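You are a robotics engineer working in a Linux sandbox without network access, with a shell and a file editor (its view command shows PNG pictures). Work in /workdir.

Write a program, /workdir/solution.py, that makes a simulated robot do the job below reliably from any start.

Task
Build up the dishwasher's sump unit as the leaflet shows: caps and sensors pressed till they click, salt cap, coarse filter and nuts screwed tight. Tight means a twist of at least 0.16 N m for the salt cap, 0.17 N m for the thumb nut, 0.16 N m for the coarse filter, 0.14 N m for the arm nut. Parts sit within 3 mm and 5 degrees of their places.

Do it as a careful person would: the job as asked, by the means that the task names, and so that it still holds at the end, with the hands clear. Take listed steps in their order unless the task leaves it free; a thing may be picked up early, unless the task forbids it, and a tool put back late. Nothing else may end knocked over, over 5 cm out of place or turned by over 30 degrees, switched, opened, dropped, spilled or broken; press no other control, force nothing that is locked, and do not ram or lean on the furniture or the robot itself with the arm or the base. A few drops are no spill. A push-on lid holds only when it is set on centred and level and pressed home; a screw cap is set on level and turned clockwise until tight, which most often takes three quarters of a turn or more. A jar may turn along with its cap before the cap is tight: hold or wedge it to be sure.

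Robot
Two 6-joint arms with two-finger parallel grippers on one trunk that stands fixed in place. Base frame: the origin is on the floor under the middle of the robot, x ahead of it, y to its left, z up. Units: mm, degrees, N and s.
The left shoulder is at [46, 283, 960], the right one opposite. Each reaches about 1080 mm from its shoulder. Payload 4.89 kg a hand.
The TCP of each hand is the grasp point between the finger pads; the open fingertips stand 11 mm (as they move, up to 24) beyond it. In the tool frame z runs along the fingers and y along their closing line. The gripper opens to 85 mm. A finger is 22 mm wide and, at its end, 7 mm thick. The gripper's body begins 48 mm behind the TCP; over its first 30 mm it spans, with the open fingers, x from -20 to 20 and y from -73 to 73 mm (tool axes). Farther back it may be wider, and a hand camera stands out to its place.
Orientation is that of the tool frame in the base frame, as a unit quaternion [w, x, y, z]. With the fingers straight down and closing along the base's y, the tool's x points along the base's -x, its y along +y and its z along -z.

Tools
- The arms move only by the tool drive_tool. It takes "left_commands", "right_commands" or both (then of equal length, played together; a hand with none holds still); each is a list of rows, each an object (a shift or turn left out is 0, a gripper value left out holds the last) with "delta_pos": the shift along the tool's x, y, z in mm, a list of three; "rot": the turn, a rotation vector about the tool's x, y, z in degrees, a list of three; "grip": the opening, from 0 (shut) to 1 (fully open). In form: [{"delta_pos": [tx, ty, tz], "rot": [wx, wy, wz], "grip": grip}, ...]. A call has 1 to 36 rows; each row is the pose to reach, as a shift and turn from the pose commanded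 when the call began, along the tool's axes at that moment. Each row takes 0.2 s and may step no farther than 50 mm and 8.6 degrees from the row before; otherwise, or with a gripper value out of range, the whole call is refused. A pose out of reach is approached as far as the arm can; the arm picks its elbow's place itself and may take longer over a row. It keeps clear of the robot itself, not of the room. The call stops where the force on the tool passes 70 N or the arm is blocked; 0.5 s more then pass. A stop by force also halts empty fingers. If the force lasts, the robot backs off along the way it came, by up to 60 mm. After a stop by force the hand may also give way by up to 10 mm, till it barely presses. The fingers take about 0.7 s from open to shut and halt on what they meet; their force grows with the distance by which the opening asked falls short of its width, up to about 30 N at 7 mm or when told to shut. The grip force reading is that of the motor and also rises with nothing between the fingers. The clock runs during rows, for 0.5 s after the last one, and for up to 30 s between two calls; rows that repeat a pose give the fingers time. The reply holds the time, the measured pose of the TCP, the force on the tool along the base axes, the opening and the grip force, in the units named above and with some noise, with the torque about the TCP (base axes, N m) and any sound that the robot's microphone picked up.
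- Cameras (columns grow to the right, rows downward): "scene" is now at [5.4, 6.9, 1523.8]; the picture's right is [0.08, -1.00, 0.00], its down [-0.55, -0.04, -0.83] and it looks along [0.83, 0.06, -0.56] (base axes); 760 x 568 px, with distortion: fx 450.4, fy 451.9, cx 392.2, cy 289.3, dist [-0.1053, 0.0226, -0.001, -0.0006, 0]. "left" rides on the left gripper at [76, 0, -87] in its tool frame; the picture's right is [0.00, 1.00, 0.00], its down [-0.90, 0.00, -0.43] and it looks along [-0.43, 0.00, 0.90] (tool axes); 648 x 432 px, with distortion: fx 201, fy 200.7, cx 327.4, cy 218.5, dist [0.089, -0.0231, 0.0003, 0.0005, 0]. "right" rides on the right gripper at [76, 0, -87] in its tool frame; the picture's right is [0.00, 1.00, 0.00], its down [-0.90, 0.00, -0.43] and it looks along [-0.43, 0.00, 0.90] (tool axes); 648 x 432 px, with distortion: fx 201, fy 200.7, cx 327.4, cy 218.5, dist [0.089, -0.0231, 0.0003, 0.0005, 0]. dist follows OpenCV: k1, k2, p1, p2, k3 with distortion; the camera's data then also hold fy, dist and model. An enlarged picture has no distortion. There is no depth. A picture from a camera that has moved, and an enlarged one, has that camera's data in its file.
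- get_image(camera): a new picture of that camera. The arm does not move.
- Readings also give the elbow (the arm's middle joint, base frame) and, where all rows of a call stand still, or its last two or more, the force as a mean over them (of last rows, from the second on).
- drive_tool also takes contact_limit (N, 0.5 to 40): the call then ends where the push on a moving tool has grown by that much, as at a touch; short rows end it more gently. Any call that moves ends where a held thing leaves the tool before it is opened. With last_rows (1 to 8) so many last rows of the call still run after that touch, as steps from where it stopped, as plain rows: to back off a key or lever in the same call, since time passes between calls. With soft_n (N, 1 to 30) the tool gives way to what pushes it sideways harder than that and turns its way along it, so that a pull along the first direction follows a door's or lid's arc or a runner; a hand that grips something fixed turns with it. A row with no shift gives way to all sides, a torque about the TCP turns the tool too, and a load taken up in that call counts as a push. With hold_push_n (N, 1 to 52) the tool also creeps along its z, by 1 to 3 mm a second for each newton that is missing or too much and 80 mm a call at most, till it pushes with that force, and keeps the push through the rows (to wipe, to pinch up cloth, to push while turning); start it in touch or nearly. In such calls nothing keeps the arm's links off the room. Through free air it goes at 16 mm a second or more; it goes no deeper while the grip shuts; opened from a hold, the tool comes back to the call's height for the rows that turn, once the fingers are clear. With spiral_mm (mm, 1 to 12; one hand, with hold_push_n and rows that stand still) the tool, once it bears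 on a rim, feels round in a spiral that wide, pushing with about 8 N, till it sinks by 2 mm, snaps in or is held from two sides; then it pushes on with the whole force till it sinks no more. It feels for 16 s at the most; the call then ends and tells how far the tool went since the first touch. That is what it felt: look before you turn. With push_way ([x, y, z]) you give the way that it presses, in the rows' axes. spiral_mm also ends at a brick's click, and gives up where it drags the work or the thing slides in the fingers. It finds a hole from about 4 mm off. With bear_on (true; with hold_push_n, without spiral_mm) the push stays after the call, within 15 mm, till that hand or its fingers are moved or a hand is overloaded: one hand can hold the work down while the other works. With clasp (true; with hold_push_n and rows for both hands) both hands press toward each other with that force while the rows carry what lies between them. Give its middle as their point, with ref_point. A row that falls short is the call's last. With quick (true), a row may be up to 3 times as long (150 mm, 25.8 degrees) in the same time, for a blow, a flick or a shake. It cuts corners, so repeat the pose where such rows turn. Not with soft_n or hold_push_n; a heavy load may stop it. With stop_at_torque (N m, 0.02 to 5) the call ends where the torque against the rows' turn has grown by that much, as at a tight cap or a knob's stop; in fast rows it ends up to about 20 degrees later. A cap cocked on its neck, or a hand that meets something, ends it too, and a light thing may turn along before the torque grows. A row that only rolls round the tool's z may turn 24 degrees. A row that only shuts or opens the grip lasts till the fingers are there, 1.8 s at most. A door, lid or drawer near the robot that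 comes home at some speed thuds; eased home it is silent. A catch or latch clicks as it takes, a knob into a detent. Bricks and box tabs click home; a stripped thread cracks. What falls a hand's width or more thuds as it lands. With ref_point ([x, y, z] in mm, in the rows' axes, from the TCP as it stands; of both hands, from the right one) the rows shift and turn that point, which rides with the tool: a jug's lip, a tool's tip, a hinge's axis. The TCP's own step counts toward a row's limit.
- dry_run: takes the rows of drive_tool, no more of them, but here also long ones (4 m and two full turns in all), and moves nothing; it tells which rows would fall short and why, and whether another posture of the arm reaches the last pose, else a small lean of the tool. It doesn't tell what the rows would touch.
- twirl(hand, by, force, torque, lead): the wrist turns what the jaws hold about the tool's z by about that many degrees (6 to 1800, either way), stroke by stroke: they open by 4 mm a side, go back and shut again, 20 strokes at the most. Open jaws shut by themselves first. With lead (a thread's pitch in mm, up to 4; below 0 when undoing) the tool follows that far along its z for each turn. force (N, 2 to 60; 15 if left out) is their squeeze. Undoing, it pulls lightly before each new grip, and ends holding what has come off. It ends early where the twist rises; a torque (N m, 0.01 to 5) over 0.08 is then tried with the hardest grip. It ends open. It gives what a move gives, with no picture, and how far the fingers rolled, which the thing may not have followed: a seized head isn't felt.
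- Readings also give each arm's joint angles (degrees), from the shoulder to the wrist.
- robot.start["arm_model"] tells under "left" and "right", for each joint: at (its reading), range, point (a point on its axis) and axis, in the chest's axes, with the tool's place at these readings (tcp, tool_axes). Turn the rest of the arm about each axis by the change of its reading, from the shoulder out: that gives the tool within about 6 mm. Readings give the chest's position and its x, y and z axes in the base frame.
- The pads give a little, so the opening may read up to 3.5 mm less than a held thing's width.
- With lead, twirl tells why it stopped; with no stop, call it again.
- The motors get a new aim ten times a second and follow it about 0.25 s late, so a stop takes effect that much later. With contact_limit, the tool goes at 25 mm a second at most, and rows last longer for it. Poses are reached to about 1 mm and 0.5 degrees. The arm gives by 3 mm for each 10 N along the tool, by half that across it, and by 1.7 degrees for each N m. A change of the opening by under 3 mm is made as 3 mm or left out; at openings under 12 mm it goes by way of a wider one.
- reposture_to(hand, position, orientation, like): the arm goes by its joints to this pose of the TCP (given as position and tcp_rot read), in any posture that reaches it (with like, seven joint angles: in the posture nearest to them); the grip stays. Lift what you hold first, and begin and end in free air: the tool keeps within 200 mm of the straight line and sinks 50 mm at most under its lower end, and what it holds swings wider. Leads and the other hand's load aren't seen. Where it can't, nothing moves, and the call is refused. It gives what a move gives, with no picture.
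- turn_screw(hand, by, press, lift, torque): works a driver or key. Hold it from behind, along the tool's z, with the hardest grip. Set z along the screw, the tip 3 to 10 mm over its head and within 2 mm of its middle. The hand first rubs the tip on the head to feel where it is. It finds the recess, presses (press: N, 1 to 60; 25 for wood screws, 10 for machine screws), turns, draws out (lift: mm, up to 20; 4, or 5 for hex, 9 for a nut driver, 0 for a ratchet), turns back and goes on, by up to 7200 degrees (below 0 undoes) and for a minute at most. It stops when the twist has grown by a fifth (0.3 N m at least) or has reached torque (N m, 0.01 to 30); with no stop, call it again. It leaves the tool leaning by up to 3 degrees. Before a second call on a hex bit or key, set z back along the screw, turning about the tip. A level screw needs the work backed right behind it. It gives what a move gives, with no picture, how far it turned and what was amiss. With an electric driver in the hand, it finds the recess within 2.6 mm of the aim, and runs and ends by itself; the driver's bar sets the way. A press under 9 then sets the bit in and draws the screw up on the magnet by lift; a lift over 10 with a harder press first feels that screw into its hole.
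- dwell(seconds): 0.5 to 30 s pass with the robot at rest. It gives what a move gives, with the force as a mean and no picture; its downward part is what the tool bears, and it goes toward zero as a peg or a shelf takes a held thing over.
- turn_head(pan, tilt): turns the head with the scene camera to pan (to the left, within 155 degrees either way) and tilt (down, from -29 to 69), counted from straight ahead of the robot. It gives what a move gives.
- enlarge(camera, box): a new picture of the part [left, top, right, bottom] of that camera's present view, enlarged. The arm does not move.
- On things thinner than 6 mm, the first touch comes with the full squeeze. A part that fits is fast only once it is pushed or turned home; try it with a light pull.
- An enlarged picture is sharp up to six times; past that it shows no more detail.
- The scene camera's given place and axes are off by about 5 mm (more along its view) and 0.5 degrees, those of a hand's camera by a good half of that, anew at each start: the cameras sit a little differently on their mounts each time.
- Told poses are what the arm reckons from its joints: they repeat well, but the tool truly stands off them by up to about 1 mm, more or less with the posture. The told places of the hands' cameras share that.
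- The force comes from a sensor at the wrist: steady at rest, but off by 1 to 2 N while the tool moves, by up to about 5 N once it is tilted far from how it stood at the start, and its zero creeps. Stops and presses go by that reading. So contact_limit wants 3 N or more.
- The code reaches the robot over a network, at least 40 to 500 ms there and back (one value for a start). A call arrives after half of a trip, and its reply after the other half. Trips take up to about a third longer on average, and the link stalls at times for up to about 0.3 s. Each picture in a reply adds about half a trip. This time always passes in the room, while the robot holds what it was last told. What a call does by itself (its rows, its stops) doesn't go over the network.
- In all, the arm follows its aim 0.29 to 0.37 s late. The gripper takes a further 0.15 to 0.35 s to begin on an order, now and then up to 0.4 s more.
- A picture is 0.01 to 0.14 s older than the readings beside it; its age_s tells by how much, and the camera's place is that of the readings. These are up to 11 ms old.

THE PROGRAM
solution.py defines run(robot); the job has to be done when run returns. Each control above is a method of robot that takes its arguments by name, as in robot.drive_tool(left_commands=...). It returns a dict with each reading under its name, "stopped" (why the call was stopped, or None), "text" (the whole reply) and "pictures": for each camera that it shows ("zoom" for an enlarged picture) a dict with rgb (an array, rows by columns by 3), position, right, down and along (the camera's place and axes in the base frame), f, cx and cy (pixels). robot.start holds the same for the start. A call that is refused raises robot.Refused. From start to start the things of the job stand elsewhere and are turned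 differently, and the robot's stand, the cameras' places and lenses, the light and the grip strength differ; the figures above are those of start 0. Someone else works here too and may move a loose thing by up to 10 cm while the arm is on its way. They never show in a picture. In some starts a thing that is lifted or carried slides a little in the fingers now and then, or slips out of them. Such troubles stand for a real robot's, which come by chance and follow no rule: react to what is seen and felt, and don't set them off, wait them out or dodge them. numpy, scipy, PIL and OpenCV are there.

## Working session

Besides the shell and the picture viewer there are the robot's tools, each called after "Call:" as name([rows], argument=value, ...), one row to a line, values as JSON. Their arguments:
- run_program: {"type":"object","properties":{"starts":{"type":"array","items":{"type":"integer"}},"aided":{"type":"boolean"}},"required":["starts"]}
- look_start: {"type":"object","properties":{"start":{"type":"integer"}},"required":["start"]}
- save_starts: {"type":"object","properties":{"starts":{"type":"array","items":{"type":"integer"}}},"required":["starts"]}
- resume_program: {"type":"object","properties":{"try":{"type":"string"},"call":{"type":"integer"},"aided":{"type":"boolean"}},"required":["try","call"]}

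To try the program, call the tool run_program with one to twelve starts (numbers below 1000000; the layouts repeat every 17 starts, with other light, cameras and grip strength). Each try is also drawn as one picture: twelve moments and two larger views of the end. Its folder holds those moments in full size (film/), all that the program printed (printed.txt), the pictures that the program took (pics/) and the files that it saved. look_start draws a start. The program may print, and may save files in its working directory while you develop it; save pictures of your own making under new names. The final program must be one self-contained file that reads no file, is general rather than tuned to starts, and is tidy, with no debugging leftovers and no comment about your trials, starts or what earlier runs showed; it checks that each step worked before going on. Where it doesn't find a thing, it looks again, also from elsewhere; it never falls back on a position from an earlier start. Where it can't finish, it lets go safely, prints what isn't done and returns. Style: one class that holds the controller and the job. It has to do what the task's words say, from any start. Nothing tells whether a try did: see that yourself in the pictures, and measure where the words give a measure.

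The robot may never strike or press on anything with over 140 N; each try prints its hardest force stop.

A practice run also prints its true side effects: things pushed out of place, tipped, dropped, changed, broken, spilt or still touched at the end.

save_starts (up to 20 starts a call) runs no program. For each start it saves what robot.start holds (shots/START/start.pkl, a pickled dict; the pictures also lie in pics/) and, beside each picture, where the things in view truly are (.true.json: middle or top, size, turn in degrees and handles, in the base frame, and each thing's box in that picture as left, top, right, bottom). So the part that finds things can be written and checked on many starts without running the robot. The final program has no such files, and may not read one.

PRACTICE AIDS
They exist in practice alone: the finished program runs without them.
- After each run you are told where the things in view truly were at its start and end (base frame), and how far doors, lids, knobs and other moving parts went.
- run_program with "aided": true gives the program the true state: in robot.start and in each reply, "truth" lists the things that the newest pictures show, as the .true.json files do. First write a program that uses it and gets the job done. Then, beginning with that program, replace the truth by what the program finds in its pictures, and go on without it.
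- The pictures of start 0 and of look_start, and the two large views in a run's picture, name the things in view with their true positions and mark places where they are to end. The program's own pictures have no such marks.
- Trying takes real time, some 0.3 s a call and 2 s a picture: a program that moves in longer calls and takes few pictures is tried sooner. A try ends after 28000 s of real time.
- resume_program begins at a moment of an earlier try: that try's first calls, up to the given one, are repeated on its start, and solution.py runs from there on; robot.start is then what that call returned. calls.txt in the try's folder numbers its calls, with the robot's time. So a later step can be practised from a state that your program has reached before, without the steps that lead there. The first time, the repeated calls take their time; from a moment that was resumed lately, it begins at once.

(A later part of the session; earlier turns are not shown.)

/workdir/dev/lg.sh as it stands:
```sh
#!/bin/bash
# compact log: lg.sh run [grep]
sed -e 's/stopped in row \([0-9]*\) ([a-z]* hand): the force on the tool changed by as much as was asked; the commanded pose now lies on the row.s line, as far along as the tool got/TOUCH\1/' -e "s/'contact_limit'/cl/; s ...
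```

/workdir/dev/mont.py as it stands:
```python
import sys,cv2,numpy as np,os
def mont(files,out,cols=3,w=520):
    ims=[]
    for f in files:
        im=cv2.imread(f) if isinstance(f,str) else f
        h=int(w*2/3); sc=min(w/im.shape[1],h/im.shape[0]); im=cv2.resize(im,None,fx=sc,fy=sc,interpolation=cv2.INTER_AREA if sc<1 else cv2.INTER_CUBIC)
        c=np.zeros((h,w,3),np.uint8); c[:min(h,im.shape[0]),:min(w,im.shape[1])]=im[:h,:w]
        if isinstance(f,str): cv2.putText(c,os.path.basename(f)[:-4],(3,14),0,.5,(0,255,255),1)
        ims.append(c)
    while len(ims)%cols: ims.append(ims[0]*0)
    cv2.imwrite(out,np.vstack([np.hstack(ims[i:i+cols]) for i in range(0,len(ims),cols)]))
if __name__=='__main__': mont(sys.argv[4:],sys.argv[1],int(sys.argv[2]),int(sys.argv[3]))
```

```bash
cd /workdir; dev/lg.sh 011_start45 | grep -v "^#[0-9]* t[0-9]* [lr] drive[0-9]* p" | grep -v "cl: [68]" | grep -v "^ fit" | sed -n '3,200p' | sed 's/ T\[[^]]*\]//; s/ w[0-9./]*//' | cut -c1-330;  dev/lg.sh 011_start62 | sed -n '/=====/,$p' | cut -c1-300
```

```text
===== diverter disc
plan left 0 11.990304766427151 [ 0. -0. 29.45] 0.3152139186859131
#39 t57 l drive8 {cl: 4} p[842.5 91.8 837.5] F[0.0, 0.1, 0.0] [0.12 0.03 0.56] 
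#40 t58 l drive2 {cl: 4} p[842.6 91.8 837.2] F[-0.1, -0.2, 0.3] [0.22 0.03 0.26] TOUCH2
#41 t60 l drive6 {push: 4} p[842.6 91.8 837.2] F[-0.8, -0.1, 4.0] [0.22 0.03 0.26] 
#42 t62 l drive6 {push: 8} p[842.7 91.8 837.2] F[-1.7, 0.5, 7.7] [0.32 0.03 0.26] 
===== diverter cover
plan left 0 11.958171058817358 [-0. 0. 49.9] 0.18343472480773926
#57 t83 l drive8 {cl: 4} p[842.4 91.7 877.5] F[-0.4, -0.2, -0.6] [ 0.29 -0.26 19.32] 
#58 t86 l drive8 {cl: 4} p[842.6 91.9 861.4] F[-0.1, -0.2, -0.7] [ 0.49 -0.06 3.22] 
#59 t88 l drive4 {cl: 4} p[842.4 91.9 858.4] F[0.2, -0.1, 0.5] [ 0.29 -0.06 0.22] TOUCH4
#60 t90 l drive6 {push: 4} p[842.5 92. 858.3] F[0.2, 0.5, 2.8] [ 0.39 -0.06 0.12] 
#61 t92 l drive6 {push: 8} p[842.4 92. 858.3] F[-1.2, 0.3, 7.9] [ 0.29 -0.06 0.12] 
===== thumb nut
plan left 0 11.479302723129736 [ 0. -0. 27.65] 0.20404911041259766
#76 t114 l drive8 {cl: 4} p[892.3 91.9 862. ] F[-0.6, 0.0, 1.0] [0.21 0.09 5.9 ] TOUCH8
#77 t116 l drive6 {push: 4} p[892.4 91.5 862. ] F[-0.7, 0.3, 3.9] [ 0.37 -0.32 5.9 ] 
lean 0
#78 t118 l twirl0 {'by': 90, 'force': 30, 'torque': 0.22, 'lead': 1.5} p[892.3 91.5 862. ] F[-0.4, -0.2, 0.1] [ 0.21 -0.31 5.9 ] fingers rolled: 0.0 | strokes: 0 | stopped: the jaws are shut, and hold nothing
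#79 t120 l twirl0 {'by': 360, 'force': 30, 'torque': 0.22, 'lead': 1.5} p[892.4 91.5 862. ] F[-0.5, 0.1, 0.3] [ 0.31 -0.31 5.9 ] fingers rolled: 0.0 | strokes: 0 | stopped: the jaws are shut, and hold nothing
#80 t123 l twirl0 {'by': 360, 'force': 30, 'torque': 0.22, 'lead': 1.5} p[892.4 91.5 862. ] F[-0.6, -0.2, 0.2] [ 0.31 -0.31 5.9 ] fingers rolled: 0.0 | strokes: 0 | stopped: the jaws are shut, and hold nothing
#81 t125 l twirl0 {'by': 360, 'force': 30, 'torque': 0.22, 'lead': 1.5} p[892.4 91.5 862. ] F[-0.1, -0.2, 0.4] [ 0.31 -0.31 5.9 ] fingers rolled: 0.0 | strokes: 0 | stopped: the jaws are shut, and hold nothing
#82 t127 l twirl0 {'by': 360, 'force': 30, 'torque': 0.22, 'lead': 1.5} p[892.4 91.5 862. ] F[-0.4, -0.1, 0.1] [ 0.31 -0.31 5.9 ] fingers rolled: 0.0 | strokes: 0 | stopped: the jaws are shut, and hold nothing
#83 t130 l twirl0 {'by': 360, 'force': 30, 'torque': 0.22, 'lead': 1.5} p[892.4 91.5 862. ] F[-0.4, -0.1, 0.4] [ 0.31 -0.31 5.9 ] fingers rolled: 0.0 | strokes: 0 | stopped: the jaws are shut, and hold nothing
#84 t132 l twirl0 {'by': 360, 'force': 30, 'torque': 0.22, 'lead': 1.5} p[892.4 91.5 862. ] F[-0.3, 0.1, 0.2] [ 0.31 -0.31 5.9 ] fingers rolled: 0.0 | strokes: 0 | stopped: the jaws are shut, and hold nothing
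#85 t134 l twirl0 {'by': 360, 'force': 30, 'torque': 0.22, 'lead': 1.5} p[892.4 91.5 862. ] F[-0.5, -0.1, 0.1] [ 0.31 -0.31 5.9 ] fingers rolled: 0.0 | strokes: 0 | stopped: the jaws are shut, and hold nothing
#86 t136 l twirl0 {'by': 360, 'force': 30, 'torque': 0.22, 'lead': 1.5} p[892.4 91.5 862. ] F[-0.6, 0.1, 0.4] [ 0.31 -0.31 5.9 ] fingers rolled: 0.0 | strokes: 0 | stopped: the jaws are shut, and hold nothing
===== thumb nut
plan left 0 11.983195551343645 [-0. -0. 27.65] 0.20746803283691406
#101 t158 l drive8 {cl: 4} p[792.7 91.8 863.2] F[-0.5, -0.7, 0.7] [0.11 0.46 6.69] TOUCH7
#102 t160 l drive6 {push: 4} p[792.7 91.8 863.2] F[-1.6, -0.2, 4.3] [0.11 0.46 6.69] 
#103 t166 l drive6 {push: 10, 'spiral_mm': 3} p[792.2 91.9 862.4] F[-0.6, -0.3, 1.3] [-0.01 0.36 5.88] the left tool went since the first touch: [-0.5, 0.1, -0.8] | stopped in row 6 (left hand): it sank and bears again, or is held from two sides; the commanded pose is now the measured one
lean 0
#104 t174 l twirl0 {'by': 90, 'force': 30, 'torque': 0.22, 'lead': 1.5} p[792.2 91.4 863.7] F[-2.7, -0.1, 2.9] [0.43 0.15 7.19] fingers rolled: 90.0 | strokes: 2
#105 t237 l twirl0 {'by': 360, 'force': 30, 'torque': 0.22, 'lead': 1.5} p[795.3 93.9 866.7] F[-0.1, 0.0, 0.2] [ 3.25 2.26 10.18] fingers rolled: 356.0 | strokes: 4
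#106 t267 l twirl0 {'by': 360, 'force': 30, 'torque': 0.22, 'lead': 1.5} p[796.5 94.3 867.8] F[0.1, -0.1, 0.2] [ 4.32 2.82 11.28] fingers rolled: 360.0 | strokes: 3
#107 t292 l twirl0 {'by': 360, 'force': 30, 'torque': 0.22, 'lead': 1.5} p[796.4 95.1 870.9] F[0.2, 0.0, 0.5] [ 3.73 3. 14.39] fingers rolled: 8.0 | strokes: 1 | stopped: the grip shut on nothing
#108 t294 l twirl0 {'by': 360, 'force': 30, 'torque': 0.22, 'lead': 1.5} p[796.5 95. 870.9] F[0.3, 0.0, 0.4] [ 3.83 2.9 14.39] fingers rolled: 0.0 | strokes: 0 | stopped: the jaws are shut, and hold nothing
#109 t296 l twirl0 {'by': 360, 'force': 30, 'torque': 0.22, 'lead': 1.5} p[796.5 95. 870.9] F[0.2, 0.0, 0.5] [ 3.83 2.9 14.39] fingers rolled: 0.0 | strokes: 0 | stopped: the jaws are shut, and hold nothing
#110 t299 l twirl0 {'by': 360, 'force': 30, 'torque': 0.22, 'lead': 1.5} p[796.5 95. 870.9] F[0.3, 0.0, 0.4] [ 3.83 2.9 14.39] fingers rolled: 0.0 | strokes: 0 | stopped: the jaws are shut, and hold nothing
#111 t301 l twirl0 {'by': 360, 'force': 30, 'torque': 0.22, 'lead': 1.5} p[796.5 95. 870.9] F[0.2, -0.1, 0.3] [ 3.83 2.9 14.39] fingers rolled: 0.0 | strokes: 0 | stopped: the jaws are shut, and hold nothing
#112 t303 l twirl0 {'by': 360, 'force': 30, 'torque': 0.22, 'lead': 1.5} p[796.5 95. 870.9] F[0.6, -0.1, 0.0] [ 3.83 2.9 14.39] fingers rolled: 0.0 | strokes: 0 | stopped: the jaws are shut, and hold nothing
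===== bearing ring
plan left 0 10.980909747560144 [-0. -0. 26.29] 0.14655661582946777
#127 t325 l drive8 {cl: 4} p[843.7 92.7 906. ] F[-0.1, -0.6, 0.4] [-0.14 -0.71 25.27] 
#128 t326 l drive8 {cl: 4} p[843.8 92.6 904.8] F[-0.4, -0.3, 1.3] [-0.04 -0.81 24.07] TOUCH3
#129 t328 l drive6 {push: 4} p[843.8 92.5 904.8] F[0.0, -0.5, 3.2] [ 0.02 -0.87 24.07] 
#130 t330 l drive6 {push: 8} p[843.8 92.7 904.4] F[-1.3, 0.0, 8.2] [ 0.07 -0.67 23.67] 
===== spray arm
Traceback (most recent call last):
 File "solution.py", line 715, in run
 try: d.trial(i)
 ~~~~~~~^^^
 File "solution.py", line 646, in trial
 self.log('plan', plan.hand, plan.lean, plan.merit, plan.grasp[:3,3], time.time()-t); hand = plan.hand
 ^^^^^^^^^
AttributeError: 'NoneType' object has no attribute 'hand'

===== fine filter
plan right 0 10.997085092278038 [-0. -0. 73.16] 0.24284052848815918
#27 t38 r drive9 p[ 750.3 -148.6 870.8] F[-0.5, -0.1, 0.0] T[0.01, -0.05, 0.0] w60.5/0.0 
 fit fine filter v[17] d[ 0.43 -2.07 -0. ] r[ 0. -0. -0.] score 0.71 at [ -79.6 -199.87 -60. ]
#29 t41 r drive1 {cl: 8} p[ 750.1 -149.2 835.7] F[0.2, -0.1, 0.5] T[0.01, 0.03, 0.0] w60.1/0.1 
#30 t43 r drive4 {cl: 6} p[ 751.4 -150.1 821.9] F[-0.4, -0.4, 0.2] T[0.05, -0.06, 0.0] w60.1/0.1 
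#31 t45 r drive1 p[ 751.4 -150.1 821.8] F[-0.4, -0.4, 0.4] T[0.05, -0.06, 0.01] w49.1/24.1 
 fit fine filter v[18] d[ 0.03 -0.15 0.12] r[-0.01 -1.26 -0. ] score 0.80 at [ -78.87 -200.21 -59.82]
 fit fine filter v[18] d[ 0.1 -0.18 0.02] r[-0.03 -0.48 -0. ] score 0.77 at [ -79.53 -200.37 -59.93]
#33 t47 r drive3 p[ 751.1 -150.1 866.3] F[-0.2, -0.3, -0.4] T[0.03, -0.03, -0.02] w49.1/23.4 [ -43.84 -138.26 34.57] 
#34 t49 r drive9 p[795.6 -12.2 906.7] F[0.0, -0.6, 0.4] T[0.09, -0.01, -0.01] w38.4/0.0 [-0. -0.64 74.97] stopped in row 7 (right hand): the held thing left the tool; the commanded pose is now the measured one
Traceback (most recent call last):
 File "solution.py", line 715, in run
 try: d.trial(i)
 ~~~~~~~^^^
 File "solution.py", line 653, in trial
 self.take(plan); self.aim(plan, rise)
 ~~~~~~~~^^^^^^^^^^^^
 File "solution.py", line 567, in aim
 self.travel(hand, frame(UP * rise) @ plan.goal @ plan.grasp)
 ~~~~~~~~~~~^^^^^^^^^^^^^^^^^^^^^^^^^^^^^^^^^^^^^^^^^^^^^^^^^
 File "solution.py", line 311, in travel
 raise RuntimeError('the %s hand was stopped on its way' % hand)
RuntimeError: the right hand was stopped on its way
```

```bash
cd /workdir; dev/lg.sh 011_start45 | sed -n '/^#6[3-9]/,/^#76/p' | cut -c1-200;  dev/lg.sh 011_start45 | sed -n '/^#88/,/^#101/p' | cut -c1-200; cd runs; python3 ../dev/mont.py ../pics/a.png 3 533 011_start45/v/o02[789].jpg 011_start62/v/o018.jpg 011_start45/v/o03[3-4].jpg
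```

```text
#63 t95 l drive3 p[842.1 92.1 894.3] F[-0.1, -0.3, 0.0] T[0.04, 0.0, -0.01] w37.6/0.0 
 fit diverter cover v[26] d[-0.03 -0.2 -0.09] r[-0. 0. -0.] score 0.80 at [12.41 41.91 0.22]
===== thumb nut
plan left 0 11.479302723129736 [ 0. -0. 27.65] 0.20404911041259766
#65 t99 l drive15 p[815. 399.2 825.8] F[-0.5, -0.4, 0.7] T[0.05, -0.07, 0.0] w33.7/0.0 
 fit thumb nut v[27] d[-1.32 0.02 0. ] r[ 0. -0. -0.] score 0.88 at [-17.2 348.7 -60. ]
#67 t102 l drive1 {cl: 8} p[813.3 399. 790. ] F[-0.1, -0.3, 0.3] T[0.03, 0.0, 0.01] w33.7/0.0 
#68 t103 l drive4 {cl: 6} p[813.3 398.1 775.9] F[0.1, -0.5, 0.4] T[0.07, 0.01, 0.01] w33.7/0.2 
#69 t105 l drive1 p[813.3 398. 776.1] F[-0.3, -0.9, 0.8] T[0.04, -0.02, 0.0] w23.6/26.2 
 fit thumb nut v[28] d[-0.02 -0.07 0.34] r[ 0.02 -0.17 0. ] score 0.88 at [-16.92 347.8 -59.56]
 fit thumb nut v[28] d[ 0.19 -0.07 0.01] r[ 0. -0.03 -0. ] score 0.88 at [-16.73 347.84 -59.89]
#71 t106 l drive3 p[813.5 398.3 821.3] F[-0.4, -0.4, -0.6] T[0.08, -0.06, 0.0] w0.0/22.5 [-78.58 306.09 -34.69] stopped in row 3 (left hand): the held thing left the tool; the commanded pose is now th
#72 t110 l drive14 p[891.7 92.2 874.8] F[-0.3, -0.4, 0.0] T[0.08, -0.04, 0.0] w0.0/21.7 [-0.51 0.04 18.81] 
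 fit thumb nut v[29] d[-0. -0. -0.] r[-0. -0. -0.] score 0.00 at [61.68 42.59 38.82]
 fit thumb nut v[29] d[-0. -0. -0.] r[-0. -0. -0.] score 0.00 at [61.68 42.59 38.82]
 fit base v[30] d[ 0.03 -0.15 0.13] r[ 0.05 -0. -0. ] score 0.89 at [ 0.03 -0.13 0.09]
#75 t112 l drive1 p[892.7 91.8 870.9] F[-0.3, -0.4, 0.0] T[0.06, -0.05, 0.0] w0.0/21.6 [ 0.67 -0.02 14.8 ] 
#76 t114 l drive8 {cl: 4} p[892.3 91.9 862. ] F[-0.6, 0.0, 1.0] T[0.01, -0.03, 0.01] w0.0/21.2 [0.21 0.09 5.9 ] TOUCH8
#88 t140 l drive3 p[891.7 91.3 901.7] F[-0.5, -0.5, -0.6] T[0.06, -0.07, -0.01] w34.0/0.1 
 fit thumb nut v[31] d[-0. 0. -1.04] r[-0. 0. -0.] score 0.25 at [62.34 41.53 24.98]
===== thumb nut
plan left 0 11.983195551343645 [-0. -0. 27.65] 0.20746803283691406
#90 t143 l drive11 p[810. 453. 826.4] F[-0.1, -0.9, -0.3] T[0.13, -0.04, 0.0] w34.0/0.2 
 fit thumb nut v[32] d[-0.79 0.38 0. ] r[-0. -0. -0.] score 0.88 at [-20.64 403.06 -60. ]
#92 t146 l drive1 {cl: 8} p[809.4 452.9 790.1] F[-0.2, -0.4, -0.4] T[0.05, -0.04, -0.01] w34.0/0.0 
#93 t147 l drive4 {cl: 6} p[809.8 453. 776.8] F[-0.1, -0.2, 0.3] T[0.03, -0.01, 0.0] w34.0/0.0 
#94 t149 l drive1 p[809.8 453. 777.1] F[-0.5, 0.2, 0.4] T[0.04, -0.08, 0.01] w23.6/27.0 
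 fit thumb nut v[33] d[ 0.08 -0.09 -0.11] r[ 0. 0.11 -0. ] score 0.88 at [-20.71 402.83 -59.42]
 fit thumb nut v[33] d[ 0.01 -0.09 -0. ] r[ 0. 0.01 -0. ] score 0.88 at [-20.76 402.81 -59.31]
#96 t150 l drive3 p[809.3 452.8 822.1] F[-0.2, 0.2, -0.5] T[-0.02, -0.03, 0.0] w23.6/27.1 [ 16.61 360.55 -34.31] 
#97 t154 l drive16 p[791.5 92.2 875.7] F[-0.2, 0.1, 0.0] T[0.01, -0.02, 0.01] w23.6/27.0 [-1.18 0.07 19.29] 
 fit thumb nut v[34] d[ 0.04 0.05 -0.04] r[-0. -0.02 0. ] score 0.89 at [-39.24 42.7 39.05]
 fit thumb nut v[34] d[ 0.01 0.04 -0. ] r[-0. -0. 0.] score 0.89 at [-39.27 42.71 39.09]
 fit base v[35] d[-0.02 -0.11 -0.01] r[ 0.03 0.02 -0.02] score 0.90 at [-0.05 -0.12 -0.05]
#100 t156 l drive1 p[792.4 91.5 871.6] F[-0.1, -0.1, -0.4] T[0.02, -0.03, 0.01] w23.6/26.4 [-0.19 0.16 15.09] 
#101 t158 l drive8 {cl: 4} p[792.7 91.8 863.2] F[-0.5, -0.7, 0.7] T[0.14, -0.05, 0.0] w23.6/26.8 [0.11 0.46 6.69] TOUCH7
```

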